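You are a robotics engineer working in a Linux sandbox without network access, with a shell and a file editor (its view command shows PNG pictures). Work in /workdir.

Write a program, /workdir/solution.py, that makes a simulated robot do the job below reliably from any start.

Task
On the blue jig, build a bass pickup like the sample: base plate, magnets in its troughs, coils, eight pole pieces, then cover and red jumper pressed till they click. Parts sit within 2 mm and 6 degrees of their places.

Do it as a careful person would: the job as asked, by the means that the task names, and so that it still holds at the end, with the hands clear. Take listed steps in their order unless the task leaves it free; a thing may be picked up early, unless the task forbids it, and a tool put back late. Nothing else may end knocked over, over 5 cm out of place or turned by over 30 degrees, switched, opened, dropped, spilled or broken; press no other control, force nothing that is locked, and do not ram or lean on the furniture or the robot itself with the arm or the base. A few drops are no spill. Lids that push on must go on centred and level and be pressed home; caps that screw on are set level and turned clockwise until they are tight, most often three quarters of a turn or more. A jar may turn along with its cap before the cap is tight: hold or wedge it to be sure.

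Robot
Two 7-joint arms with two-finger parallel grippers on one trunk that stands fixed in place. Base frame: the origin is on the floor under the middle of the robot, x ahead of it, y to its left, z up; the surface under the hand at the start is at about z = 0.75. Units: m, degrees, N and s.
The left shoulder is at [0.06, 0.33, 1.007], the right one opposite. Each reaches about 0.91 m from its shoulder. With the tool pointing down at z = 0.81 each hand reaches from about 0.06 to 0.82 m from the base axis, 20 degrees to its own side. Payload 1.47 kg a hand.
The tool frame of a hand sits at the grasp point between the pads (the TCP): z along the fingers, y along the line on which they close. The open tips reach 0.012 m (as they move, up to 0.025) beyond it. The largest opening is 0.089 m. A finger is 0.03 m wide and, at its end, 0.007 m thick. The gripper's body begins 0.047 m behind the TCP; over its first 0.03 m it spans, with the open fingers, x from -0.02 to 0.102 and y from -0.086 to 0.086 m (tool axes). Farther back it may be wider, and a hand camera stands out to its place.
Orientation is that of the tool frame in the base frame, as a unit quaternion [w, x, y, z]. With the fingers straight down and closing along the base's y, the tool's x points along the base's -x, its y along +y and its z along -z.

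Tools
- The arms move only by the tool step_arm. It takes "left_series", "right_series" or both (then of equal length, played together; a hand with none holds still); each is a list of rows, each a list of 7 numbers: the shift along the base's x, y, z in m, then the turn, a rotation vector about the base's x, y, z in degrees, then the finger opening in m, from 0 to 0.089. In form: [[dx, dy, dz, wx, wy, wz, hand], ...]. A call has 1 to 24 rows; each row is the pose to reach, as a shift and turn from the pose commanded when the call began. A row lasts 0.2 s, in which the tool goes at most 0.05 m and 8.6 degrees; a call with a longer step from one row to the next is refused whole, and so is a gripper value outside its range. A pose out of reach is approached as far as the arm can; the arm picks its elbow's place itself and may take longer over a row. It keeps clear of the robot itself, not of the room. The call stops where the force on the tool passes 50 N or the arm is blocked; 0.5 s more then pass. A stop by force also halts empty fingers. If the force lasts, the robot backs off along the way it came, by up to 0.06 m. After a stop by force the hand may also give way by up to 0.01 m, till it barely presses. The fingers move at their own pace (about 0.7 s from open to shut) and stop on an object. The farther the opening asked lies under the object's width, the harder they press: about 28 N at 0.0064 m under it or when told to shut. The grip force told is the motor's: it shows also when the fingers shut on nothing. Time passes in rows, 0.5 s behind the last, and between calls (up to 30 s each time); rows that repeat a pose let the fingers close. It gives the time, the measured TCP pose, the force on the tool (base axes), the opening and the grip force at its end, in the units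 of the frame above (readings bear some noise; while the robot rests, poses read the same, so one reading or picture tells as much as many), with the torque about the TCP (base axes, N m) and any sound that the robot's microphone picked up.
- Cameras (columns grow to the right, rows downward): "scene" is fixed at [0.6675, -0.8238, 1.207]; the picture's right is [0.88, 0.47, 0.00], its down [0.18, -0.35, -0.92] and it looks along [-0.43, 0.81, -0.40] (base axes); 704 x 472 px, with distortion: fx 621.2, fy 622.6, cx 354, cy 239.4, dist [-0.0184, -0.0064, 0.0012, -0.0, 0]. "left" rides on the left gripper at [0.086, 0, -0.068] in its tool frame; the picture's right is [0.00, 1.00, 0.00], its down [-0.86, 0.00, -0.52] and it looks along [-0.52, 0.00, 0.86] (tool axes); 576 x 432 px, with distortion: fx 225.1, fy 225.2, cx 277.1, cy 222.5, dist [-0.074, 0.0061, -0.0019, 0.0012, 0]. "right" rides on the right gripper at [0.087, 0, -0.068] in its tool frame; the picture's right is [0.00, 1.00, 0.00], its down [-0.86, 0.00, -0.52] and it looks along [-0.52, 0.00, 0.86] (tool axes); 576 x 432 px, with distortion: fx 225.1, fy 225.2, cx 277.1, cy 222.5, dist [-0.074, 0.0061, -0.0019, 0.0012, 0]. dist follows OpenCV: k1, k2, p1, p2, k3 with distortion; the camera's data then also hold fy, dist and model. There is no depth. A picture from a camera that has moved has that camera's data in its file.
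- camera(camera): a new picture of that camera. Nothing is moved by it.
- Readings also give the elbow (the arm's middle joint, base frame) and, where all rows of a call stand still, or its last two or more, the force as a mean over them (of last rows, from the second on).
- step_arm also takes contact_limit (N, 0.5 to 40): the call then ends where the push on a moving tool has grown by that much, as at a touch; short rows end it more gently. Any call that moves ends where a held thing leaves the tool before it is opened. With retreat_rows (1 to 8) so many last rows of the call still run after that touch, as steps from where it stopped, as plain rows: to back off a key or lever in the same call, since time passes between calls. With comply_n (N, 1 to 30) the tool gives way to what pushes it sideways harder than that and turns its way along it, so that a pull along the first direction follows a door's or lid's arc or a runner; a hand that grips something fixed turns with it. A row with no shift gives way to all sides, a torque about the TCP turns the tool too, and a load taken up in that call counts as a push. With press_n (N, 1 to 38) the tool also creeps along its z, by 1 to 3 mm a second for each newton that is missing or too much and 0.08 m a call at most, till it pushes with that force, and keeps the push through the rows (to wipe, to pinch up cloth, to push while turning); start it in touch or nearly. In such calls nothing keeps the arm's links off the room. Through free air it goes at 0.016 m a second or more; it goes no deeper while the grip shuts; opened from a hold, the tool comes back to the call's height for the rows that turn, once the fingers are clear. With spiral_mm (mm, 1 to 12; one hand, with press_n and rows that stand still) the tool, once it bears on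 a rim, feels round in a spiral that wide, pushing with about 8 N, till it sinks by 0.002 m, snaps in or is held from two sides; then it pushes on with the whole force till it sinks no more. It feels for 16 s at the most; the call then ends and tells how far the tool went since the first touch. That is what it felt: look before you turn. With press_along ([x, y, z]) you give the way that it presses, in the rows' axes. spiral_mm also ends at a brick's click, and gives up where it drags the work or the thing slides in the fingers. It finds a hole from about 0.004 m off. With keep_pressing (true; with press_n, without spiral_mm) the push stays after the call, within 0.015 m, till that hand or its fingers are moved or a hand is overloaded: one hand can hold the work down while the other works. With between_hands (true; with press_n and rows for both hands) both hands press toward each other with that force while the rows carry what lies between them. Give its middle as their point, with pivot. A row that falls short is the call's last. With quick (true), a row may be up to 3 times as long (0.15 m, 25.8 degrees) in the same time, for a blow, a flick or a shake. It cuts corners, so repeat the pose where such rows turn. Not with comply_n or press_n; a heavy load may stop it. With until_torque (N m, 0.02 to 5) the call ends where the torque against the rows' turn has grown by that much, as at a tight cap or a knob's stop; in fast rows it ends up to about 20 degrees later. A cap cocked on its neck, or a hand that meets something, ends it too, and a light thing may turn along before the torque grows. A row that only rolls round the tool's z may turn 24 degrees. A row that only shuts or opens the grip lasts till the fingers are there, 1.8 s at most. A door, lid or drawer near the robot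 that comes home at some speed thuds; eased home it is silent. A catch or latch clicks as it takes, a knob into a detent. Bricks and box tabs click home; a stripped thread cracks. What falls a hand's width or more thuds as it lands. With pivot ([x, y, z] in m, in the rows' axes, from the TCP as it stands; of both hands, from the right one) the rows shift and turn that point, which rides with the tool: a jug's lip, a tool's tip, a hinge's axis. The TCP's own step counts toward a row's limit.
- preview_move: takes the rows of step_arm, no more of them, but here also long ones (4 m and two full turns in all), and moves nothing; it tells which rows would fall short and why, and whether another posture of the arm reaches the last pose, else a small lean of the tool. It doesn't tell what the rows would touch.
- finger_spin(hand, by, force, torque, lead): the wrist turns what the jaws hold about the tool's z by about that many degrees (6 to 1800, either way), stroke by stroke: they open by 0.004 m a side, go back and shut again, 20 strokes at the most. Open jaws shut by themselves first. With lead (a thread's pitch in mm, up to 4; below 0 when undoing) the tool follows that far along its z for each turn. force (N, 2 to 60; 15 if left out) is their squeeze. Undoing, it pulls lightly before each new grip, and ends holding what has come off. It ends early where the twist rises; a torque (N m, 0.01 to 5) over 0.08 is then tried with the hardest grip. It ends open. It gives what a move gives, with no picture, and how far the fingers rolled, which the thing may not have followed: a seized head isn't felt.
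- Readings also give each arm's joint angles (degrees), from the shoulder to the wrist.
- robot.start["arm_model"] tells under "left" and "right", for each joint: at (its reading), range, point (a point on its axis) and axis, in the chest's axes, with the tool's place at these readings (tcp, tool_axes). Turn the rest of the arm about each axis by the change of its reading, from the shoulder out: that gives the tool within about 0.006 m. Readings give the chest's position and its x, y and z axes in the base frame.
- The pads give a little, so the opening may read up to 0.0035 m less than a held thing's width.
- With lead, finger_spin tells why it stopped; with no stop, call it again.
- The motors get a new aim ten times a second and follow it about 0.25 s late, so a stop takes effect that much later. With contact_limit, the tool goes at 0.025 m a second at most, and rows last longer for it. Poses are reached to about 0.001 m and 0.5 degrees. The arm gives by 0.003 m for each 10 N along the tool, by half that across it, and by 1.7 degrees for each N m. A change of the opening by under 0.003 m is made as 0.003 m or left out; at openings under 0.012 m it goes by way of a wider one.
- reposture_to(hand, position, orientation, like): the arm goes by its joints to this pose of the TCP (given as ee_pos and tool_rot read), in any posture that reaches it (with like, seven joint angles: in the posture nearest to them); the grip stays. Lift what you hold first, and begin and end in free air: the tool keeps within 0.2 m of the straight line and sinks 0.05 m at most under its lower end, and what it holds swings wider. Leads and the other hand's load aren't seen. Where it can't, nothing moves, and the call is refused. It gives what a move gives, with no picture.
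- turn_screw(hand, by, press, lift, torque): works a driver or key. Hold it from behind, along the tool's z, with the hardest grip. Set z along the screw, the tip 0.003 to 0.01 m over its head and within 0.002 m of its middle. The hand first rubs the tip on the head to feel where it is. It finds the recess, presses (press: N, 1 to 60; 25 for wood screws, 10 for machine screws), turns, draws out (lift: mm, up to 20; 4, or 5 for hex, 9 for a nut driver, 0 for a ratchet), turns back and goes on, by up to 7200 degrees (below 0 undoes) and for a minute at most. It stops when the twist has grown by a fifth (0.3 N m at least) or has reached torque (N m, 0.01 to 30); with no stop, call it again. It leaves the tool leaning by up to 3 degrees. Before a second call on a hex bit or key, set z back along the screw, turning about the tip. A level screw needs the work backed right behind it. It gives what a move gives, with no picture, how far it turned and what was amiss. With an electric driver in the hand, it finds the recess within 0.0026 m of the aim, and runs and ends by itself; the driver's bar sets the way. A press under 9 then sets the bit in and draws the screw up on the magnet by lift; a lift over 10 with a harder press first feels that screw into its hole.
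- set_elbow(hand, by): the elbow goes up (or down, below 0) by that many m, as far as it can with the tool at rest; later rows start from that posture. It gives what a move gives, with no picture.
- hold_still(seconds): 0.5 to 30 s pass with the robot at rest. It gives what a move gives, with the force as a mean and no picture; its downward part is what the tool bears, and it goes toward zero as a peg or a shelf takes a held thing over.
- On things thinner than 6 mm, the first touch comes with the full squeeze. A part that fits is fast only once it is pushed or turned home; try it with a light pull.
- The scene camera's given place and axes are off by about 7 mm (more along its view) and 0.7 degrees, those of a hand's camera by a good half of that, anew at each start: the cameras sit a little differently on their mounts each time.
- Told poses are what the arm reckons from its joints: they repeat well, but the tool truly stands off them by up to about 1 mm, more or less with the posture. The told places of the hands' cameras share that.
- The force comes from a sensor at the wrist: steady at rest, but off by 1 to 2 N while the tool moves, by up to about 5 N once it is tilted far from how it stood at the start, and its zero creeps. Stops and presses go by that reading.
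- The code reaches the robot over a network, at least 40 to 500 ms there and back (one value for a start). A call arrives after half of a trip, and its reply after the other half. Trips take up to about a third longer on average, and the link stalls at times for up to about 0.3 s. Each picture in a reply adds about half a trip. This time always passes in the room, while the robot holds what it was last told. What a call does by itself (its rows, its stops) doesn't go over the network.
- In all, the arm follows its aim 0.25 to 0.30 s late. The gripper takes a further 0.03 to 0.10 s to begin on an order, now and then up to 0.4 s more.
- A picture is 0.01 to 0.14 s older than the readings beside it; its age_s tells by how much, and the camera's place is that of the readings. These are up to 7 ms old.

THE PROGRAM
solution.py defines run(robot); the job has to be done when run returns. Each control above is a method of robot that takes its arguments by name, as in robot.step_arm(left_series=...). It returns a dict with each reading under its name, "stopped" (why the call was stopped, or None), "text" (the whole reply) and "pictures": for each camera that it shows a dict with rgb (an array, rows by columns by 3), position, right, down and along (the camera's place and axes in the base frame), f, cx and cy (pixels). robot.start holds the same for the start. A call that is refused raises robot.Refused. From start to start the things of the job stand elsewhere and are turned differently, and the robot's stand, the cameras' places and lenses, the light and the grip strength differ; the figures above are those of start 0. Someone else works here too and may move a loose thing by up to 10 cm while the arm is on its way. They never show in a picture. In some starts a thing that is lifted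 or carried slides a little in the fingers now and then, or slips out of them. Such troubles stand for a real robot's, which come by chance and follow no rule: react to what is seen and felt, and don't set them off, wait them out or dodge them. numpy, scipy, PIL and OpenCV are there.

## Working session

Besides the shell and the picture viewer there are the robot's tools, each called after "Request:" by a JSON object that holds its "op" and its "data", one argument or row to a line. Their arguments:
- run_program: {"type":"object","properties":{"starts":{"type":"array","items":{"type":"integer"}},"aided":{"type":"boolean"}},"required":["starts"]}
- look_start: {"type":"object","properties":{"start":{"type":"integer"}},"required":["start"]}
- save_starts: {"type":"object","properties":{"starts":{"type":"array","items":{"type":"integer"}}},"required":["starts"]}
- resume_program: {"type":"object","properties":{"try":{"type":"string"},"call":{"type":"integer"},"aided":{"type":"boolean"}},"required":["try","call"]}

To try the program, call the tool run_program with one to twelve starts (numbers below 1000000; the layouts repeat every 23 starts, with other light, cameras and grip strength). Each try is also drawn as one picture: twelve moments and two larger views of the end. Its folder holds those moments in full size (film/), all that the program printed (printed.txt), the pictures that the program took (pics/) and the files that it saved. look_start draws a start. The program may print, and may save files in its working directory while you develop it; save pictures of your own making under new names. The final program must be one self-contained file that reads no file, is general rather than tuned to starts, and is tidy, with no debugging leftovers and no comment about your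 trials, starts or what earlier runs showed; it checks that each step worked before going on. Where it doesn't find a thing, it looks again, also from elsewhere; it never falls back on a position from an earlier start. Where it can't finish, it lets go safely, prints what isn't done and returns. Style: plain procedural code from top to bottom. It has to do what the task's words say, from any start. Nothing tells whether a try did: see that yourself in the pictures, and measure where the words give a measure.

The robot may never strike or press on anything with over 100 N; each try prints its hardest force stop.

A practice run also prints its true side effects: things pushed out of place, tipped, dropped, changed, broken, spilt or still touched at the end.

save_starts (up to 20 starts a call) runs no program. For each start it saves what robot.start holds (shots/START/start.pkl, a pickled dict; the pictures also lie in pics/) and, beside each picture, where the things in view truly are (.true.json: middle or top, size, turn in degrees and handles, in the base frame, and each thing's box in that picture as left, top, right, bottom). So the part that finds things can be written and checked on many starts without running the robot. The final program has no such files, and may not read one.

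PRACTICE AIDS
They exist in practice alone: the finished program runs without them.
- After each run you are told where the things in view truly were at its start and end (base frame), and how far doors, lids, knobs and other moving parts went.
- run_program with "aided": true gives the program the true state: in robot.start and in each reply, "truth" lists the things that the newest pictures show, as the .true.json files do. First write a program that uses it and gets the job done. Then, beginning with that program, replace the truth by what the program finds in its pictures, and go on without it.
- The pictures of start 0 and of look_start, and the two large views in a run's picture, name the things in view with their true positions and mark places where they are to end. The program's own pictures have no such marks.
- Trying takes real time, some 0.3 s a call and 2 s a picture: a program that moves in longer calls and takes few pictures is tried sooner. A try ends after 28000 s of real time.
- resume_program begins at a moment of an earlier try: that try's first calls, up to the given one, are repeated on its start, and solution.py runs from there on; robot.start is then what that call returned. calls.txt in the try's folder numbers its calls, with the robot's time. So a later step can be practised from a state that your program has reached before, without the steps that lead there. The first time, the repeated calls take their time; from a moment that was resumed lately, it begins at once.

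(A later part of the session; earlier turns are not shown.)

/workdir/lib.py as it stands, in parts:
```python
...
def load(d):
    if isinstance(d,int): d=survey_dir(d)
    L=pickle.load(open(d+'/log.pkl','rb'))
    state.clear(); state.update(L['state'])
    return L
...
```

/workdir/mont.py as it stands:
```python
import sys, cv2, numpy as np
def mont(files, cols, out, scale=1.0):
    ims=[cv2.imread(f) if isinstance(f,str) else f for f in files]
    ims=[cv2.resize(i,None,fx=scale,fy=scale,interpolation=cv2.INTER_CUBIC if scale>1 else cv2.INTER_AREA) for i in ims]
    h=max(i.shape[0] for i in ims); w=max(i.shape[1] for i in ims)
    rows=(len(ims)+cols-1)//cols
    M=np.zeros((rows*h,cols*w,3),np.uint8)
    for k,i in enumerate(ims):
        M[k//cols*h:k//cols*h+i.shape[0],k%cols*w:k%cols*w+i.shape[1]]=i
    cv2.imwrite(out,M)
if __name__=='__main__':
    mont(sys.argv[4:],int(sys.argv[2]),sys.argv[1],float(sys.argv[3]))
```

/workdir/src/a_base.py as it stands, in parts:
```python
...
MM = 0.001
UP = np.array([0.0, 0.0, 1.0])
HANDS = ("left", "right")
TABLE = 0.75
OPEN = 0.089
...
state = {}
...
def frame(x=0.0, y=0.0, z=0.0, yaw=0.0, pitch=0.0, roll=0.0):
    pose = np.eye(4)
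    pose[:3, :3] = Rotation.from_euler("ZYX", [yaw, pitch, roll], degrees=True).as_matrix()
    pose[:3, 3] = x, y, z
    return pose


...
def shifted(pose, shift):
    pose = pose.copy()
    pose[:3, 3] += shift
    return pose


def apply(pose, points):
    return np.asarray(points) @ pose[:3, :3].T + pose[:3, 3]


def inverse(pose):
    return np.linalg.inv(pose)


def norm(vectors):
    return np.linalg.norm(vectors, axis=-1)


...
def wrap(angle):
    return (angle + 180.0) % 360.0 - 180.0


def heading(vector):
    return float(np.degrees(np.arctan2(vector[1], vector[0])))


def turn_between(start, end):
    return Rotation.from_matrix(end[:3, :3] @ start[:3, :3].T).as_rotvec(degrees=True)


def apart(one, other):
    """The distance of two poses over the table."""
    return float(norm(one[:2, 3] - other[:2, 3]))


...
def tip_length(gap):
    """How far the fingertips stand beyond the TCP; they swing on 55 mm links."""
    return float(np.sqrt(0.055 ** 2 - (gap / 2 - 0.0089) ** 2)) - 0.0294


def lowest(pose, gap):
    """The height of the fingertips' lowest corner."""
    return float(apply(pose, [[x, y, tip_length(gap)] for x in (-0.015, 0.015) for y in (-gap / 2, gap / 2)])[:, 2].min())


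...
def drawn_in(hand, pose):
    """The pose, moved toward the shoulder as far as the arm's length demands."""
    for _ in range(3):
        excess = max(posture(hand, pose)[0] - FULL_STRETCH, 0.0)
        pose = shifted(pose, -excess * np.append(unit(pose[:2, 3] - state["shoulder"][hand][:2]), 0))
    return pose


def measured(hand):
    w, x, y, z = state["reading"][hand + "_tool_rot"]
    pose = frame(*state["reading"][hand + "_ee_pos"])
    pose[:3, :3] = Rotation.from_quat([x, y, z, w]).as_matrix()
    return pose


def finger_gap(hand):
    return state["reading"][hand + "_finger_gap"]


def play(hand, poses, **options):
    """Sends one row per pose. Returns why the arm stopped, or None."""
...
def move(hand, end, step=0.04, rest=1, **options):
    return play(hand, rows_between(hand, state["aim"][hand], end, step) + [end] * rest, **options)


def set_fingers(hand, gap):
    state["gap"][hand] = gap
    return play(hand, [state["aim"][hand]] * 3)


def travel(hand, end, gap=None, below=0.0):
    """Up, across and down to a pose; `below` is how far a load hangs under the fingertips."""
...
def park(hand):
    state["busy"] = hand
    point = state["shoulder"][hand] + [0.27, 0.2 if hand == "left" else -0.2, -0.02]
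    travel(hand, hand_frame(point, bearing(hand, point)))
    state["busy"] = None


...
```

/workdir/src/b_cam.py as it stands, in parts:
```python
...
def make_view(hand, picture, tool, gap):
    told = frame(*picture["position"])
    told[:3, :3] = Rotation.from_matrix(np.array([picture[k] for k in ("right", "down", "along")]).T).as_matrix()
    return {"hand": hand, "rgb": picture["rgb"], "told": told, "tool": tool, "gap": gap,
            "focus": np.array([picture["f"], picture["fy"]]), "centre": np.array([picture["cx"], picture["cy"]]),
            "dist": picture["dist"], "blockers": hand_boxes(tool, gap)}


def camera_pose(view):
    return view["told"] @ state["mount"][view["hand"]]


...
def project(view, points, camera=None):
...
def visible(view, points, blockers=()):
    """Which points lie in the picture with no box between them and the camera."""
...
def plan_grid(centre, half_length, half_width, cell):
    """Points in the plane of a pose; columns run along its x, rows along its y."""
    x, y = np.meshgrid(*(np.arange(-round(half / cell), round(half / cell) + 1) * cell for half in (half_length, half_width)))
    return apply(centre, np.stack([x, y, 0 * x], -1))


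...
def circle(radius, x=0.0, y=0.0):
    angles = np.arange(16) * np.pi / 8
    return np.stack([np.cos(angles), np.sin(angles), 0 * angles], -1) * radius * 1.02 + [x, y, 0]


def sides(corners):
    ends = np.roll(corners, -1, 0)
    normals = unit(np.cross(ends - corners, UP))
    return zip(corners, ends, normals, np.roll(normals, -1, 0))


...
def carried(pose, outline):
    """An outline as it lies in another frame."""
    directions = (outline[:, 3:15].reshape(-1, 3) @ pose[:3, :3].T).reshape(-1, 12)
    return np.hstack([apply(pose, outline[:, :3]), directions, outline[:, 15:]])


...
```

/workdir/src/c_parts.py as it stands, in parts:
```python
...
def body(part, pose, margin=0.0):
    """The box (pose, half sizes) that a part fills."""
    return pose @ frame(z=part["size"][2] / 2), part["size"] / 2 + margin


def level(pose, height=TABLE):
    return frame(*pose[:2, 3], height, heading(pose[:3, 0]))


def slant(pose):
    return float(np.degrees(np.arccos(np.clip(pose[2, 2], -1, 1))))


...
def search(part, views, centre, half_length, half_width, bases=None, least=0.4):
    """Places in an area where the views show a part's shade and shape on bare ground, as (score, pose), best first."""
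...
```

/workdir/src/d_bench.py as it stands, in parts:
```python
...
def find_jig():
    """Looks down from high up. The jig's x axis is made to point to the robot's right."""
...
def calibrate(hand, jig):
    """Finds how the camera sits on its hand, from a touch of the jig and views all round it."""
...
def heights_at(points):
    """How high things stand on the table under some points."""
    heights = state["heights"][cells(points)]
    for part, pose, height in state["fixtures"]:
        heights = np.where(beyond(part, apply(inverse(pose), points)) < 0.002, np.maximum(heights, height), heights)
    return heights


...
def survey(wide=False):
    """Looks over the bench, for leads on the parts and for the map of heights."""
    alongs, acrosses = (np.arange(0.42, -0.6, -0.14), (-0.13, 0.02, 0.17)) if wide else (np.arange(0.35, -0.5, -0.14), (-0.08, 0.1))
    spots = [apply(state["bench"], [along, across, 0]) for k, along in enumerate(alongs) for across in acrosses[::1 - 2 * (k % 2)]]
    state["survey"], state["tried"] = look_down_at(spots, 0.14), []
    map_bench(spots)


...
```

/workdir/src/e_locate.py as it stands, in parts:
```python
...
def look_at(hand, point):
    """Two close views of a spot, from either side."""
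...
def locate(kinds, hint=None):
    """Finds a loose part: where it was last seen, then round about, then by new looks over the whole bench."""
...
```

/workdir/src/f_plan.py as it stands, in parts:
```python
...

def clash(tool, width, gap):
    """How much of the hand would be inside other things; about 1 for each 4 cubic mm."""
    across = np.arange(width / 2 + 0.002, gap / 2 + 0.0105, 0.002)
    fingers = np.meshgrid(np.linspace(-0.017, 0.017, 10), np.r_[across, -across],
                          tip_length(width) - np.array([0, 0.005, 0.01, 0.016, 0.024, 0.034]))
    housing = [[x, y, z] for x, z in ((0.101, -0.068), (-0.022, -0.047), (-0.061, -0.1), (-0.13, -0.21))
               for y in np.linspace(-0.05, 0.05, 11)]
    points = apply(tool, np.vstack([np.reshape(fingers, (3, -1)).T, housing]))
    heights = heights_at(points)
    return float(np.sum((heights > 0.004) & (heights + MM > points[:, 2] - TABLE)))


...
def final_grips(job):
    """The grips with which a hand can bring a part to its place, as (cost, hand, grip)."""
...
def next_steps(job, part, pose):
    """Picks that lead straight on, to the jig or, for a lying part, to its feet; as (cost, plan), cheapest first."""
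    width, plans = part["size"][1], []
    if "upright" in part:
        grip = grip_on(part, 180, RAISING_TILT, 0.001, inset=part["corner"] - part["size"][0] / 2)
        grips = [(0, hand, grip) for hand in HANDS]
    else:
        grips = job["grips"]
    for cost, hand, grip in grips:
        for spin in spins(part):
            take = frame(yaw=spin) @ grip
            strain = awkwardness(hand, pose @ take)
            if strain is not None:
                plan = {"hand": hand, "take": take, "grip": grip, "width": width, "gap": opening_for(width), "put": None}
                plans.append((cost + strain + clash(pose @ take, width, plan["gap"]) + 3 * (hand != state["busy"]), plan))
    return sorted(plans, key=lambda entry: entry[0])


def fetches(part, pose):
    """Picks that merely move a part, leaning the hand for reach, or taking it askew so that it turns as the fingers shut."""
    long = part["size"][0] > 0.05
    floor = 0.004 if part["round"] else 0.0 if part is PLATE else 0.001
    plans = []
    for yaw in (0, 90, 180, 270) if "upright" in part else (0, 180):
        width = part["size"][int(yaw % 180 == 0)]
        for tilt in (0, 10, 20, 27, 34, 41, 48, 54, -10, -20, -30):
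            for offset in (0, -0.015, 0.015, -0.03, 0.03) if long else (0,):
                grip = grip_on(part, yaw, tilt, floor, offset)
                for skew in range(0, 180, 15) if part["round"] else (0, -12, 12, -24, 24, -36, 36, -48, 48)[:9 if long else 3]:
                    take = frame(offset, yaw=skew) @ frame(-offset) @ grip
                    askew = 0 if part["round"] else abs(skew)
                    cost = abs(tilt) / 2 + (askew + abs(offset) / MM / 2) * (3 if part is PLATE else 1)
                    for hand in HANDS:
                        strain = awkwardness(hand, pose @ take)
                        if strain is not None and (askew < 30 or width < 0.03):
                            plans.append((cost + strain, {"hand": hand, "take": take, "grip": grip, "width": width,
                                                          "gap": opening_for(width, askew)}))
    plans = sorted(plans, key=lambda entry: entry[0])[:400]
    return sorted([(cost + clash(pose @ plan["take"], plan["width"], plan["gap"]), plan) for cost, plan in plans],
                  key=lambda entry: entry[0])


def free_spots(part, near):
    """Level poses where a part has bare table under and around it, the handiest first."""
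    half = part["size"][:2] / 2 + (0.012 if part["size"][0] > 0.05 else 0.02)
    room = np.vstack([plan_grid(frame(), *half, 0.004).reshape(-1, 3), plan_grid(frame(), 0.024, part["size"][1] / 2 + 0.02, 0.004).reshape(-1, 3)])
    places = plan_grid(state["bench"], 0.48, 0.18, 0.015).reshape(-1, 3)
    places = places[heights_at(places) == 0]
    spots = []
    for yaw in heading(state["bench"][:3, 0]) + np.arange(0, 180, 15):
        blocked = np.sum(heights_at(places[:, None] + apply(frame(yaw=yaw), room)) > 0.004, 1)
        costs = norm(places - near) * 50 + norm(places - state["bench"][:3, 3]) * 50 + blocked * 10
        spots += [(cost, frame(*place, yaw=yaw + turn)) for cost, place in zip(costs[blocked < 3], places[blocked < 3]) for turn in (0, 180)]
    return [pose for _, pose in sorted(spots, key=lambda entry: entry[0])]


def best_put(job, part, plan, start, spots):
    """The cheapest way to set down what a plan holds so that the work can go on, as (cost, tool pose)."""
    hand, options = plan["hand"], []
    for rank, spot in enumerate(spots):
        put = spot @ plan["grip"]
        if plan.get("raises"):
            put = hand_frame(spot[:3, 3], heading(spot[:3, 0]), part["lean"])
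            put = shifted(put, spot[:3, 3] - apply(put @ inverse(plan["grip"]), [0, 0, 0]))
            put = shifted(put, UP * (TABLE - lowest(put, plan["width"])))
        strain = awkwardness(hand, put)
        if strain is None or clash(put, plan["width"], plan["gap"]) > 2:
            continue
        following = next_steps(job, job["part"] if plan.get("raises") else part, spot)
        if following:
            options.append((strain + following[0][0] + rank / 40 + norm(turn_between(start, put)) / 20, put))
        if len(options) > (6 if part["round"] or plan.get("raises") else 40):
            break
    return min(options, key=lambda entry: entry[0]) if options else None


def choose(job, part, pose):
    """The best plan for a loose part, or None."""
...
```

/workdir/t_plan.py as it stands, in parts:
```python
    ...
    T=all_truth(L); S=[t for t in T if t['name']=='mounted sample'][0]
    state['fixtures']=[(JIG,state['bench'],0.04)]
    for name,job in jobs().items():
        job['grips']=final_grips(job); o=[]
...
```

View /workdir/v/a.png

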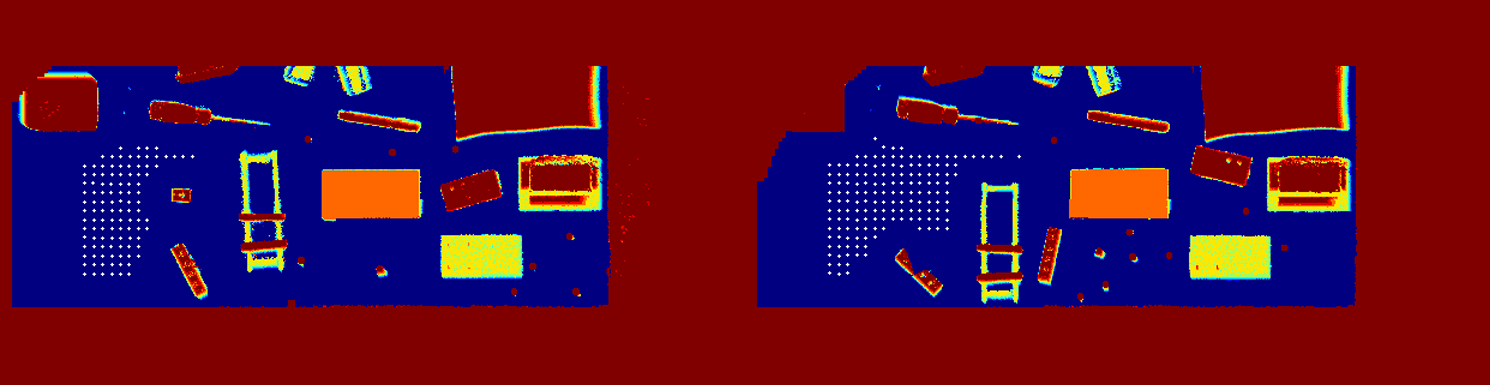

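```bash
cd /workdir && python3 - <<'EOF'
p='/workdir/src/f_plan.py'; s=open(p).read()
a=s.index('def free_spots('); b=s.index('def best_put(')
s=s[:a]+'''def free_spots(part, near):
    """Level poses where a part has bare table around it, the handiest first. The plate may also lie across the jig."""
    half = part["size"][:2] / 2 + (0.009 if part["size"][0] > 0.05 else 0.02)
    room = np.vstack([plan_grid(frame(), *halves, 0.006).reshape(-1, 3) for halves in (half, (0.02, part["size"][1] / 2 + 0.016))])
    table = plan_grid(state["bench"], 0.48, 0.16, 0.016).reshape(-1, 3)
    areas = [(table[heights_at(table) == 0], range(0, 180, 15), 0.004)]
    if part is PLATE:
        areas.append((plan_grid(state["bench"] @ frame(z=JIG_TOP), 0.008, 0.016, 0.008).reshape(-1, 3), (75, 90, 105), 0.016))
    spots = []
    for places, yaws, ground in areas:
        for yaw in np.add(yaws, heading(state["bench"][:3, 0])):
            blocked = np.sum(heights_at(places[:, None] + apply(frame(yaw=yaw), room)) > ground, 1)
            costs = norm(places - near) * 50 + norm(places - state["bench"][:3, 3]) * 50 + blocked * 20
            spots += [(cost, place, yaw + turn) for cost, place in zip(costs[blocked < 2], places[blocked < 2]) for turn in (0, 180)]
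    return [frame(*place, yaw=yaw) for _, place, yaw in sorted(spots, key=lambda entry: entry[0])[:4000]]


'''+s[b:]
s=s.replace('''def clash(tool, width, gap):
    """How much of the hand would be inside other things; about 1 for each 4 cubic mm."""''','''def clash(tool, width, gap, ground=TABLE):
    """How many points of the hand would be inside things that stand higher than the ground under the part."""''')
s=s.replace("np.sum((heights > 0.004) &","np.sum((heights > ground - TABLE + 0.004) &")
s=s.replace('clash(pose @ take, width, plan["gap"])','clash(pose @ take, width, plan["gap"], pose[2, 3])')
s=s.replace('clash(pose @ plan["take"], plan["width"], plan["gap"])','clash(pose @ plan["take"], plan["width"], plan["gap"], pose[2, 3])')
s=s.replace('clash(put, plan["width"], plan["gap"])','clash(put, plan["width"], plan["gap"], spot[2, 3])')
s=s.replace("put = shifted(put, UP * (TABLE - lowest","put = shifted(put, UP * (spot[2, 3] - lowest")
open(p,'w').write(s)
p='/workdir/src/a_base.py'; s=open(p).read()
s=s.replace('''    pose = np.eye(4)
    pose[:3, :3] = Rotation.from_euler("ZYX", [yaw, pitch, roll], degrees=True).as_matrix()
    pose[:3, 3] = x, y, z
    return pose
''','''    (cy, sy), (cp, sp), (cr, sr) = ((math.cos(angle), math.sin(angle)) for angle in map(math.radians, (yaw, pitch, roll)))
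    return np.array([[cy * cp, cy * sp * sr - sy * cr, cy * sp * cr + sy * sr, x],
                     [sy * cp, sy * sp * sr + cy * cr, sy * sp * cr - cy * sr, y],
                     [-sp, cp * sr, cp * cr, z], [0, 0, 0, 1]])
''')
open(p,'w').write(s)
EOF
cat > src/g_act.py <<'EOF'
# ---------------------------------------------------------------- picking up, setting down and seating

def settle(hand, goal):
    """Goes to a pose close by and takes out what the arm misses it by."""
    stop = move(hand, goal, rest=2)
    for _ in range(2):
        miss = goal[:3, 3] - measured(hand)[:3, 3]
        if stop or norm(miss[:2]) < 0.2 * MM:
            break
        stop = move(hand, shifted(state["aim"][hand], 0.8 * miss), rest=2)
    return stop


def lower(hand, height, limit=4):
    """Feels straight down to a height of the TCP. Returns how far above it the hand ended."""
    start = state["aim"][hand]
    drop = measured(hand)[2, 3] - height
    depths = np.r_[np.arange(0, drop - 0.005, 0.004)[1:], np.arange(max(drop - 0.005, MM), drop, MM), drop]
    play(hand, [shifted(start, -UP * depth) for depth in depths], contact_limit=limit)
    return measured(hand)[2, 3] - height


def rise(hand, by):
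    return move(hand, drawn_in(hand, shifted(state["aim"][hand], UP * by)), step=0.01)


def holding(hand, width):
    return width - 0.0045 < finger_gap(hand) < width + 0.003


def let_go(hand, width):
    set_fingers(hand, max(width + 0.0035, 0.0125))
    rise(hand, 0.022)


def pick(plan, part, pose):
    """Takes a part after a last look at it. Returns whether the hand has it."""
    hand, width = plan["hand"], plan["width"]
    hover = shifted(pose @ plan["take"], UP * (part["size"][2] + (0.022 if part is PLATE else 0.009)))
    if travel(hand, drawn_in(hand, hover), plan["gap"]):
        return False
    view = take_view(hand)
    tilt = 0.5 if slant(pose) > 0 else 0.01
    seen, share = fit(part["outline"], [view], pose, (1.5, 1.5, 0.5, tilt, tilt, 0.01 if part["round"] else 1.5), (5, 3, 2, 2))
    if share < (0.15 if part is LYING_POLE else 0.45) or apart(seen, pose) > 0.005:
        return False
    goal = seen @ plan["take"]
    settle(hand, drawn_in(hand, shifted(goal, UP * (hover[2, 3] - goal[2, 3] - 0.004))))
    if part is PLATE and slant(pose) == 0:
        reach = (tip_length(width - 0.002) - tip_length(plan["gap"])) * -goal[2, 2]
        if not 0 < lower(hand, goal[2, 3] - reach - 0.003, limit=3) < 0.005:
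            return False
        move(hand, shifted(measured(hand), UP * (reach + 0.0005)))
    elif lower(hand, goal[2, 3]) > 0.0015:
        return False
    set_fingers(hand, 0.0)
    return holding(hand, width) and not rise(hand, 0.012) and holding(hand, width)


def set_down(hand, put, width):
    """Carries a part to a free spot and leaves it there."""
    if not travel(hand, drawn_in(hand, shifted(put, UP * 0.012)), below=0.004):
        move(hand, shifted(put, UP * 0.008))
        lower(hand, put[2, 3] - 0.003, limit=3)
    let_go(hand, width)


def line_up(job, hand, grip):
    """Looks at the held part and at its place in one picture. Returns the grip as it is and the tool's pose at the place."""
    part, view = job["part"], take_view(hand)
    spin = 0.01 if part["round"] else 0.6
    held, share = fit(part["outline"], [view], view["tool"] @ inverse(grip), (2, 0.5, 0.4 if part["round"] else 1, spin / 2, spin * 3, spin))
    base, _ = fit(job["landmarks"], [view], state["jig"][hand], (1.5, 1.5, 0.25, 0.1, 0.1, 0.4), (5, 3, 2, 2), [body(part, held, 0.002)])
    grip = inverse(held) @ view["tool"] if share > 0.4 else grip
    return grip, level(base, base[2, 3]) @ job["place"] @ grip


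def seat(job, hand, grip):
    """Brings a held part over its place and feels it in. Returns whether it went down."""
    width = job["part"]["size"][1]
    goal = state["jig"][hand] @ job["place"] @ grip
    if travel(hand, drawn_in(hand, shifted(goal, UP * job["hover"])), below=job["floor"]):
        return False
    for _ in range(2):
        grip, goal = line_up(job, hand, grip)
        settle(hand, shifted(goal, UP * job["hover"]))
    stop = max(0, state["jig"][hand][2, 3] + JIG_TOP + job["clear"] - lowest(goal, width - 0.002))
    settle(hand, shifted(goal, UP * (job["entry"] + 0.0015)))
    left = lower(hand, goal[2, 3] + stop - 0.002) - 0.002 + stop
    return left < (job["entry"] + stop) / 2


def placed(job, hand):
    """Looks at a part on the jig from two sides. Returns its pose on the jig, or None if it is not in its place."""
    part, jig = job["part"], state["jig"][hand]
    views = look_at(hand, (jig @ job["place"])[:3, 3])
    base, _ = fit(job["landmarks"], views, jig, (1.5, 1.5, 0.5, 0.2, 0.2, 0.4), (5, 3, 2, 2), [body(part, jig @ job["place"], MM)])
    spin = 0.01 if part["round"] else 2
    pose, share = fit(part["outline"], views, base @ job["place"], (2, 2, 2, spin / 2, spin, spin), (5, 3, 2, 2))
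    miss = inverse(base @ job["place"]) @ pose
    good = share > 0.4 and norm(miss[:3, 3]) < 0.0016 and norm(turn_between(np.eye(4), miss)) < 3
    return job["place"] @ level(miss, 0) if good else None


def install(job):
    """Finds a part, moves it until a hand can take it well, and puts it in its place. Returns its pose on the jig, or None."""
    kinds, hint = job["kinds"], None
    job["part"], job["grips"] = kinds[0], None
    job["grips"] = final_grips(job)
    for _ in range(10):
        found = locate(kinds, hint)
        if found is None:
            return None
        part, pose = found
        plan, hint = choose(job, part, pose), pose[:3, 3]
        if plan is None:
            return None
        hand = plan["hand"]
        if not pick(plan, part, pose):
            let_go(hand, plan["gap"] - 0.0035)
        elif plan["put"] is not None:
            set_down(hand, plan["put"], plan["width"])
            hint = apply(plan["put"] @ inverse(plan["grip"]), [0, 0, 0])
        else:
            seat(job, hand, plan["grip"])
            let_go(hand, plan["width"])
            return placed(job, hand)
    return None


EOF
cat > src/h_main.py <<'EOF'
# ---------------------------------------------------------------- the job

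def begin(robot):
    start = robot.start
    state.update(robot=robot, reading=start, heard="", busy=None, fixtures=[], jig={})
    state["shoulder"] = {hand: np.add(start["chest position"], start["arm_model"][hand]["point"][0]) for hand in HANDS}
    state["aim"] = {hand: measured(hand) for hand in HANDS}
    state["gap"] = {hand: OPEN for hand in HANDS}
    state["mount"] = {hand: np.eye(4) for hand in HANDS}
    state["gain"] = {hand: np.ones(3, np.float32) for hand in HANDS}
    state["heights"] = np.full(plan_grid(frame(), *BENCH, CELL).shape[:2], CLUTTER)


def prepare():
    """Finds the jig, calibrates both hands on it and looks over the bench. Returns whether that worked."""
    jig = state["bench"] = find_jig()
    if jig is None:
        return False
    for hand in HANDS:
        park(hand)
    for hand in HANDS:
        state["jig"][hand], share = calibrate(hand, jig)
    survey()
    state["fixtures"] = [(POLE, jig @ frame(side * 0.056, -side * 0.013), 0.025) for side in (-1, 1)]
    for _, pose in search(SAMPLE, state["survey"], jig, *BENCH, least=0.3)[:1]:
        state["fixtures"].append((PLATE, pose, 0.035))
    return True


def step(kinds, place, landmarks, floor, entry, clear=0.0, hover=None, **more):
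    """One part to be fitted. Heights in mm: the fingertips hold it `floor` above its underside and stay `clear` above the jig;
    it begins to engage `entry` above its place."""
    return {"kinds": kinds, "place": place, "landmarks": landmarks, "floor": floor * MM, "entry": entry * MM, "clear": clear * MM,
            "hover": (hover or entry + 4) * MM, **more}


def build():
    plate = install(step([PLATE], frame(z=JIG_TOP), JIG["outline"], floor=0, entry=9))
    if plate is None:
        return "the base plate"
    state["fixtures"].append((PLATE, state["bench"] @ plate, 0.04))
    landmarks = np.vstack([JIG["outline"], carried(plate, PLATE["outline"])])
    for y in (11.25, -11.25):
        if install(step([MAGNET], plate @ frame(0, y * MM, 1.5 * MM), landmarks, floor=1.8, entry=2, clear=3.5, hover=12)) is None:
            return "the magnets"
    coils = []
    for y, floor, clear in ((11.5, 4, 6.5), (-11.5, 9.5, 19.5)):
        coils.append(install(step([COIL], plate @ frame(0, y * MM, 6.5 * MM), landmarks, floor=floor, entry=5.5, clear=clear, hover=16)))
        if coils[-1] is None:
            return "the coils"
    for coil in coils:
        for k, (x, _) in enumerate(BORES):
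            marks = np.vstack([rim(box(45, 10.5), 13, WHITER), *(rim(circle(5.1, *bore), 13, -WHITER) for bore in BORES[k:])])
            if install(step([POLE, LYING_POLE], coil @ frame(x * MM), carried(coil, marks), floor=10, entry=13, clear=19.5)) is None:
                return "the pole pieces"
    return None


def run(robot):
    begin(robot)
    missing = build() if prepare() else "the jig"
    print("not done:", missing)
EOF
cat > dev.py <<'EOF'


import pickle, time, traceback, sys
LOG = {"views": [], "truth": [], "fits": [], "snaps": []}
_run = run
def _p(pose, ref=None):
    if pose is None: return "None"
    if ref is not None: pose = inverse(ref) @ pose
    return "[%.2f %.2f %.2f|%.1f %.1f %.1f]" % (*(pose[:3, 3] * 1000), *turn_between(np.eye(4), pose))
def _say(*a): print("%4.0f v%d" % (state["reading"]["time"], len(LOG["views"]) - 1), *a)
def take_view(hand):
    reply = state["robot"].camera(camera=hand)
    view = make_view(hand, reply["pictures"][hand], measured(hand), finger_gap(hand))
    view["n"] = len(LOG["views"]); view["time"] = state["reading"]["time"]; view["tag"] = traceback.extract_stack()[-2].name
    LOG["views"].append(view); LOG["truth"].append(reply.get("truth"))
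    return view
def _wrap(name, after):
    inner = globals()[name]
    def outer(*a, **k):
        r = inner(*a, **k)
        after(r, *a, **k)
        return r
    globals()[name] = outer
def _fit(r, outline, views, pose, *a, **k):
    who = traceback.extract_stack()[-3].name
    LOG["fits"].append((who, [v["n"] for v in views], outline, pose, r[0], r[1]))
    if who not in ("refine", "find_jig"): _say("  fit", who, len(outline), _p(r[0], pose), "%.2f" % r[1])
def _play(r, hand, poses, **k):
    R = state["reading"]; J = R[hand + "_joint angles"]
    extra = [l for l in R["text"].splitlines() if any(w in l.lower() for w in ("sound", "click", "thud", "spiral", "felt", "short"))]
    if r or extra: _say("  play", hand, k or "", str(r)[:110], "F", np.round(R[hand + "_force"], 1), " / ".join(extra)[:260])
    if abs(J[4]) > 100 or R[hand + "_elbow"][2] < 0.97: _say("  posture", hand, J, R[hand + "_elbow"])
def _choose(r, job, part, pose):
    if r is None: return _say("PLAN none")
    _say("PLAN", r["hand"], "direct" if r["put"] is None else "raise" if r.get("raises") else "fetch", "tilt %.0f" % np.degrees(np.arcsin(r["grip"][2, 0])),
         "skew %.0f" % (wrap(2 * (heading(r["take"][:3, 1]) - heading(r["grip"][:3, 1]))) / 2), "clash", clash(pose @ r["take"], r["width"], r["gap"], pose[2, 3]),
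         "" if r["put"] is None else np.round(apply(inverse(state["bench"]), r["put"][:3, 3]) * 1000))
def _snap(job):
    LOG["snaps"].append((state["reading"]["time"], pickle.dumps({k: v for k, v in state.items() if k not in ("robot", "reading", "heard", "survey")})))
_wrap("fit", _fit); _wrap("play", _play); _wrap("choose", _choose)
_wrap("refine", lambda r, part, views, pose: _say("  refine", part["name"], _p(r[0]), "%.2f" % r[1]))
_wrap("inspect", lambda r, kinds, point: _say("inspect", kinds[0]["name"], np.round(point * 1000), "None" if r is None else ("lying " if "upright" in r[0] else "") + _p(r[1])))
_wrap("survey", lambda r, **k: _say("SURVEY", k))
_wrap("pick", lambda r, plan, part, pose: _say("pick", r, "gap %.1f" % (finger_gap(plan["hand"]) * 1000), "F", np.round(state["reading"][plan["hand"] + "_force"], 1)))
_wrap("lower", lambda r, hand, height, **k: _say("  lower left %.2f" % (r * 1000), "F", np.round(state["reading"][hand + "_force"], 1)))
_wrap("settle", lambda r, hand, goal: _say("  settle", _p(measured(hand), goal)) if norm(measured(hand)[:2, 3] - goal[:2, 3]) > 0.0003 else None)
_wrap("seat", lambda r, *a: _say("seat", r))
_wrap("placed", lambda r, job, hand: _say("PLACED", job["part"]["name"], _p(r, job["place"])))
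_wrap("install", lambda r, job: _snap(job))
def run(robot):
    t0 = time.time(); c0 = time.process_time()
    try:
        _run(robot)
    except Exception:
        print(traceback.format_exc())
    LOG["state"] = {k: v for k, v in state.items() if k not in ("robot", "reading", "heard", "survey")}
    for v in LOG["views"]: v["rgb"] = cv2.imencode(".png", v["rgb"])[1]
    pickle.dump(LOG, open("log.pkl", "wb"))
    with open("trace.txt", "w") as f: f.write("\n".join(TRACE))
    print("real", round(time.time() - t0), "cpu", round(time.process_time() - c0), "views", len(LOG["views"]))
TRACE = []
def _say(*a): TRACE.append(" ".join(map(str, ("%4.0f v%d" % (state["reading"]["time"], len(LOG["views"]) - 1), *a))))
EOF
cat > build.sh <<'EOF'
#!/bin/sh
cd /workdir; cat src/*.py > solution.py; [ "$1" = dev ] && cat dev.py >> solution.py; python3 -m py_compile solution.py
EOF
chmod +x build.sh; python3 - <<'EOF'
p='/workdir/lib.py'; s=open(p).read()
s=s.replace("    state.clear();","    for v in L['views']:\n        if v['rgb'].ndim<3: v['rgb']=cv2.imdecode(v['rgb'],1)\n    state.clear();")
open(p,'w').write(s)
EOF
sed -i "s/state\['fixtures'\]=\[(JIG,state\['bench'\],0.04)\]/state['fixtures']=[]/" t_plan.py; sed -i "s/    for name,job in jobs().items():/    for name,job in jobs().items():\n        if name=='magnet bar': state['fixtures']=[(PLATE,state['bench'],0.04)]/" t_plan.py; python3 t_plan.py 1 13; ./build.sh dev
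```

```text
1 Lf41>Lf54c162>Lf54c162>Lf54c162 | L L | Lf41c4>L L | Rf10>R8 R L L L R L L | L | Lr55>L 6s
13 Lf41>Lf27c149>Rf20c84>Rf20c84 | Lf10>R Lf>R | Lf>R Lf10>R4 | Rf34>R8 R4 R4 R4 R4 R4 R4c29 R4 | R | Lf>Lr55>R 8s
```

Request:
{"op": "run_program", "data": {
  "starts": [0,11],
  "aided": true
}}

```text
start 0: the program ran to its end; ended at 256 s after 123 calls; force stops 0; side effects: none; picture: runs/013_start0/film.png
truly, at the start (base frame, m): base plate middle [0.387, 0.413, 0.756], turned 81.0 degrees; magnet bar middle [0.432, 0.135, 0.764], turned -92.0 degrees; wound coil middle [0.527, 0.298, 0.756], turned -78.0 degrees; magnet bar middle [0.384, 0.134, 0.764], turned -87.0 degrees; wound coil middle [0.425, 0.241, 0.756], turned -176.0 degrees; pole piece middle [0.305, -0.096, 0.759], turned 104.0 degrees; pole piece middle [0.361, -0.374, 0.759], turned -117.0 degrees; pole piece middle [0.391, 0.06, 0.759], turned -154.0 degrees; pole piece middle [0.652, -0.154, 0.759], turned -129.0 degrees; pole piece middle [0.39, -0.129, 0.759], turned 106.0 degrees; pole piece middle [0.539, -0.091, 0.759], turned 91.0 degrees; pole piece middle [0.356, 0.063, 0.759], turned -21.0 degrees; pole piece middle [0.543, -0.037, 0.759], turned 125.0 degrees; pickup cover middle [0.46, -0.204, 0.759], turned -112.0 degrees; red jumper middle [0.312, 0.076, 0.756], turned 75.0 degrees; cross screwdriver middle [0.595, 0.22, 0.765], turned -97.0 degrees
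truly, at the end (base frame, m): base plate middle [0.465, -0.045, 0.772], turned -90.0 degrees; magnet bar middle [0.463, -0.041, 0.773], turned 86.0 degrees; wound coil middle [0.527, 0.298, 0.756], turned -78.0 degrees; magnet bar middle [0.384, 0.134, 0.764], turned -87.0 degrees; wound coil middle [0.425, 0.241, 0.756], turned -176.0 degrees; pole piece middle [0.305, -0.096, 0.759], turned 104.0 degrees; pole piece middle [0.361, -0.374, 0.759], turned -117.0 degrees; pole piece middle [0.391, 0.06, 0.759], turned -154.0 degrees; pole piece middle [0.652, -0.154, 0.759], turned -129.0 degrees; pole piece middle [0.39, -0.129, 0.759], turned 106.0 degrees; pole piece middle [0.539, -0.091, 0.759], turned 91.0 degrees; pole piece middle [0.356, 0.063, 0.759], turned -21.0 degrees; pole piece middle [0.543, -0.037, 0.759], turned 125.0 degrees; pickup cover middle [0.46, -0.204, 0.759], turned -112.0 degrees; red jumper middle [0.312, 0.076, 0.756], turned 75.0 degrees; blue jig middle [0.465, -0.045, 0.762], turned -90.0 degrees
not done: the magnets
real 270 cpu 10 views 43

start 11: the program ran to its end; ended at 187 s after 99 calls; force stops 0; side effects: none; picture: runs/013_start11/film.png
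truly, at the start (base frame, m): base plate middle [0.677, 0.39, 0.756], turned 8.0 degrees; magnet bar middle [0.572, 0.202, 0.764], turned -96.0 degrees; wound coil middle [0.58, 0.281, 0.756], turned 14.0 degrees; magnet bar middle [0.524, 0.204, 0.764], turned -91.0 degrees; wound coil middle [0.533, 0.401, 0.756], turned 1.0 degrees; pole piece middle [0.728, 0.157, 0.759], turned 22.0 degrees; pole piece middle [0.543, 0.105, 0.759], turned 175.0 degrees; pole piece middle [0.732, -0.128, 0.759], turned -105.0 degrees; pole piece middle [0.563, 0.054, 0.759], turned 16.0 degrees; pole piece middle [0.545, -0.013, 0.759], turned -67.0 degrees; pole piece middle [0.511, 0.007, 0.759], turned 41.0 degrees; pole piece middle [0.621, -0.062, 0.759], turned -42.0 degrees; pole piece middle [0.59, -0.277, 0.759], turned -21.0 degrees; pickup cover middle [0.68, -0.11, 0.759], turned -94.0 degrees; red jumper middle [0.764, 0.176, 0.756], turned 98.0 degrees; parts rest middle [0.582, 0.201, 0.756], turned -93.0 degrees
truly, at the end (base frame, m): base plate middle [0.66, 0.084, 0.776], turned -79.0 degrees; magnet bar middle [0.572, 0.202, 0.764], turned -96.0 degrees; wound coil middle [0.58, 0.281, 0.756], turned 14.0 degrees; magnet bar middle [0.524, 0.204, 0.764], turned -91.0 degrees; wound coil middle [0.533, 0.401, 0.756], turned 1.0 degrees; pole piece middle [0.728, 0.157, 0.759], turned 22.0 degrees; pole piece middle [0.543, 0.105, 0.759], turned 175.0 degrees; pole piece middle [0.732, -0.128, 0.759], turned -105.0 degrees; pole piece middle [0.563, 0.054, 0.759], turned 16.0 degrees; pole piece middle [0.545, -0.013, 0.759], turned -67.0 degrees; pole piece middle [0.511, 0.007, 0.759], turned 41.0 degrees; pole piece middle [0.621, -0.062, 0.759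], turned -42.0 degrees; pole piece middle [0.59, -0.277, 0.759], turned -21.0 degrees; pickup cover middle [0.68, -0.11, 0.759], turned -94.0 degrees; red jumper middle [0.764, 0.176, 0.756], turned 98.0 degrees; blue jig middle [0.665, 0.055, 0.762], turned -90.0 degrees
not done: the base plate
real 183 cpu 8 views 36
```

```bash
cd /workdir; cut -c1-230 runs/013_start0/trace.txt; echo; cut -c1-230 runs/013_start11/trace.txt
```

```text
  50 v7   play left {'contact_limit': 3} stopped in row 6 (left hand): the force on the tool changed by as much as was asked; the commanded pose now li F [0.1 0.  0.4] 
  50 v7   fit calibrate 508 [-1.30 3.06 -0.00|0.0 0.0 0.1] 0.93
  92 v13   play right {'contact_limit': 3} stopped in row 7 (right hand): the force on the tool changed by as much as was asked; the commanded pose now l F [-0.2  0.1  0.1] 
  92 v13   fit calibrate 508 [-3.20 1.38 0.00|0.0 -0.0 -0.0] 0.92
 142 v27 SURVEY {}
 152 v29   fit <genexpr> 358 [0.57 2.72 -3.87|-2.4 0.1 -2.4] 0.97
 152 v29   refine base plate [388.00 412.35 751.11|-0.0 -0.0 81.5] 0.84
 152 v29 inspect base plate [391. 412. 754.] [388.00 412.35 751.11|-0.0 -0.0 81.5]
 152 v29 PLAN left direct tilt 0 skew 0 clash 0.0 
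 157 v30   fit pick 358 [0.00 -0.00 0.00|0.0 0.0 0.0] 0.00
 157 v30 pick False gap 58.3 F [ 0.1  0.1 -0.1]
 169 v32   fit <genexpr> 358 [-3.88 0.60 -4.15|-0.1 -0.4 2.1] 1.00
 169 v32   refine base plate [446.60 339.76 751.46|0.0 -0.0 80.1] 0.98
 169 v32 inspect base plate [388. 412. 751.] [446.60 339.76 751.46|0.0 -0.0 80.1]
 169 v32 PLAN left direct tilt 0 skew 0 clash 0.0 
 173 v33   fit pick 358 [0.14 0.66 0.27|0.0 0.0 -0.1] 1.00
 180 v33   lower left 0.29 F [0.  0.1 0. ]
 184 v33 pick True gap 49.9 F [ 0.   0.  -1.3]
 192 v34   fit line_up 358 [1.69 -0.04 0.23|-0.1 0.1 -0.1] 1.00
 192 v34   fit line_up 508 [-0.53 -0.16 0.11|0.0 -0.0 0.1] 0.89
 194 v35   fit line_up 358 [-0.06 0.21 -0.59|-0.1 -0.1 -0.0] 1.00
 194 v35   fit line_up 508 [0.19 0.09 -0.14|0.0 0.0 -0.1] 0.98
 201 v35   settle [0.10 0.36 0.12|0.3 0.1 -0.1]
 204 v35   play left {'contact_limit': 4} stopped in row 7 (left hand): the force on the tool changed by as much as was asked; the commanded pose now li F [-0.2  0.6  0.3] 
 204 v35   lower left 3.68 F [-0.2  0.6  0.3]
 204 v35 seat True
 214 v37   fit placed 508 [0.36 0.44 0.26|0.1 0.1 -0.0] 0.76
 214 v37   fit placed 358 [0.21 0.24 1.43|1.3 0.0 0.1] 0.88
 214 v37 PLACED base plate [0.21 0.24 0.00|0.0 0.0 0.1]
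 221 v39   fit <genexpr> 180 [-0.77 1.48 -0.11|-0.0 -0.7 -2.3] 0.54
 221 v39   refine magnet [432.77 134.18 762.03|0.0 -0.0 88.0] 0.53
 221 v39   fit <genexpr> 180 [0.29 0.38 0.12|-0.0 -0.4 -3.0] 0.66
 221 v39   refine magnet [384.32 133.35 762.05|0.0 -0.0 93.2] 0.64
 221 v39   fit <genexpr> 180 [-3.21 -6.64 9.46|-0.1 -1.6 -4.2] 0.60
 221 v39   refine magnet [382.16 134.25 759.30|0.0 -0.0 92.9] 0.56
 221 v39 inspect magnet [432. 133. 762.] [432.77 134.18 762.03|0.0 -0.0 88.0]
 221 v39 PLAN left direct tilt 0 skew 0 clash 0.0 
 228 v40   fit pick 180 [-0.25 0.28 0.15|-0.0 0.1 0.0] 0.53
 233 v40   settle [0.41 0.40 0.51|0.2 0.0 0.3]
 235 v40   lower left 0.54 F [ 0.   0.3 -0.2]
 239 v40 pick True gap 10.0 F [-0.1  0.3 -0.5]
 246 v40   play left  stopped in row 4 (left hand): the held thing left the tool; the commanded pose is now the measured one F [ 0.4  0.3 -0.2] 
 246 v40 seat False
 255 v42   fit placed 866 [0.00 0.12 0.05|0.3 0.0 -0.1] 0.85
 255 v42   fit placed 180 [0.99 0.03 1.23|0.0 -0.5 0.4] 0.31
 255 v42 PLACED magnet None

  46 v7   play left {'contact_limit': 3} stopped in row 9 (left hand): the force on the tool changed by as much as was asked; the commanded pose now li F [0.1 0.2 0.5] 
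  46 v7   fit calibrate 508 [-1.39 -2.34 -0.00|-0.0 0.0 0.4] 0.89
  84 v13   play right {'contact_limit': 3} stopped in row 9 (right hand): the force on the tool changed by as much as was asked; the commanded pose now l F [-0.1 -0.3  0.6] 
  84 v13   fit calibrate 508 [-3.14 -2.64 -0.00|0.0 -0.0 0.3] 0.90
 129 v27 SURVEY {}
 138 v29   fit <genexpr> 358 [-0.73 0.87 1.50|0.1 -0.3 1.7] 0.99
 138 v29   refine base plate [677.65 389.67 751.16|0.0 -0.0 7.7] 1.00
 138 v29 inspect base plate [679. 389. 754.] [677.65 389.67 751.16|0.0 -0.0 7.7]
 138 v29 PLAN left direct tilt 0 skew 0 clash 0.0 
 141 v30   fit pick 358 [0.18 -0.10 0.34|-0.0 -0.4 0.0] 0.99
 148 v30   lower left 0.92 F [0.1 0.1 0. ]
 150 v30 pick False gap 0.0 F [2.1 0.5 4.8]
 160 v32   fit <genexpr> 358 [-1.41 0.07 1.32|0.2 -0.2 -2.2] 0.96
 160 v32   refine base plate [679.17 380.42 751.01|0.0 -0.0 9.8] 0.96
 160 v32 inspect base plate [678. 390. 751.] [679.17 380.42 751.01|0.0 -0.0 9.8]
 160 v32 PLAN left direct tilt 0 skew 0 clash 0.0 
 163 v33   fit pick 358 [0.10 0.13 0.55|-0.0 -0.4 0.1] 0.99
 168 v33   settle [-0.70 -0.58 -0.41|0.2 -0.0 0.1]
 171 v33   lower left -0.64 F [ 0.3  0.3 -0.1]
 174 v33 pick True gap 50.1 F [ 0.2  0.2 -1.5]
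 178 v33   play left  stopped in row 17 (left hand): the held thing left the tool; the commanded pose is now the measured one F [0.4 0.4 0.1] 
 178 v33 seat False
 187 v35   fit placed 508 [0.53 -0.92 -0.90|0.2 0.2 0.1] 0.83
 187 v35   fit placed 358 [-0.05 -1.63 -3.55|0.9 3.1 10.2] 0.35
 187 v35 PLACED base plate None
```

```bash
cd /workdir && cat >> lib.py <<'EOF'
def draw_fit(v, outline, pose, im, M, col):
    P=carried(pose,outline); eye=camera_pose(v)[:3,3]
    one,other=(np.sum(P[:,k:k+3]*(eye-P[:,:3]),-1)>0 for k in (9,12))
    keep=(one!=other)&visible(v,P[:,:3])
    for q in project(v,P[keep,:3]):
        q=M@np.r_[q,1]; cv2.circle(im,(int(round(q[0]*8)),int(round(q[1]*8))),7,col,-1,cv2.LINE_AA,3)
def shot(L, n, scale=1.0, centre=(277,222), size=(576,432), fits=True):
    v=L['views'][n]
    if len(centre)==3: centre=project(v,np.array([centre]))[0]
    M=np.array([[scale,0,size[0]/2-scale*centre[0]],[0,scale,size[1]/2-scale*centre[1]]],float)
    im=cv2.warpAffine(v['rgb'][...,::-1].copy(),M,size,flags=cv2.INTER_CUBIC)
    if fits:
        for k,(who,ns,outline,p0,p1,sh) in enumerate([f for f in L.get('fits',[]) if n in f[1] and f[0]!='<genexpr>']):
            draw_fit(v,outline,p1,im,M,[(0,255,0),(255,0,255),(0,255,255)][k%3])
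    cv2.putText(im,'%d %s'%(n,v.get('tag','')),(4,14),0,0.5,(255,255,255),1)
    return im
EOF
cat > sv.py <<'EOF'
"""sv.py RUN cols scale [cx,cy,w,h] [nofit] n n n -> v/a.png"""
from lib import *
a=sys.argv[1:]; L=load('runs/'+a.pop(0)); cols=int(a.pop(0)); scale=float(a.pop(0))
c=(277,222); size=(int(576*min(scale,1)),int(432*min(scale,1))); fits=True
if ',' in a[0]:
    q=list(map(float,a.pop(0).split(','))); c=q[:-2]; size=(int(q[-2]),int(q[-1]))
if a[0]=='nofit': a.pop(0); fits=False
mont([shot(L,int(n),scale,c,size,fits) for n in a],cols,'v/a.png')
EOF
python3 sv.py 013_start0 3 1.5 277,215,520,480 33 34 35 36 37 41; python3 -c "
from lib import *
L=load('runs/013_start0')
for n in (33,34,35,36,41):
    print(n,L['views'][n]['tool'][:3,3].round(4),[(t['name'],t['centre'],t['tilt'],t['foot_top_z']) for t in L['truth'][n] if t['name'] in ('base plate',)])
print(state['jig']['left'][:3,3])
"; sed -n '78,90p' runs/013_start0/calls.txt
```

```text
33 [0.4466 0.3392 0.801 ] [('base plate', [0.445, 0.34, 0.756], 0, [0.75, 0.762])]
34 [ 0.4655 -0.0459  0.8032] [('base plate', [0.465, -0.046, 0.784], 0, [0.777, 0.79])]
35 [ 0.4654 -0.0438  0.803 ] [('base plate', [0.465, -0.044, 0.783], 0, [0.777, 0.79])]
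36 [ 0.4924 -0.0164  0.8511] [('base plate', [0.465, -0.045, 0.772], 0, [0.766, 0.778])]
41 [ 0.5042 -0.0168  0.8531] [('base plate', [0.465, -0.045, 0.772], 0, [0.766, 0.778])]
[ 0.46560187 -0.04620714  0.75141099]
78 168.6 s step_arm
79 169.1 s camera
80 173.4 s step_arm
81 173.9 s camera
82 175.7 s step_arm
83 177.3 s step_arm
84 180.4 s step_arm
85 182.2 s step_arm
86 183.9 s step_arm
87 189.7 s step_arm
88 191.8 s step_arm
89 192.4 s camera
90 194.2 s step_arm
```

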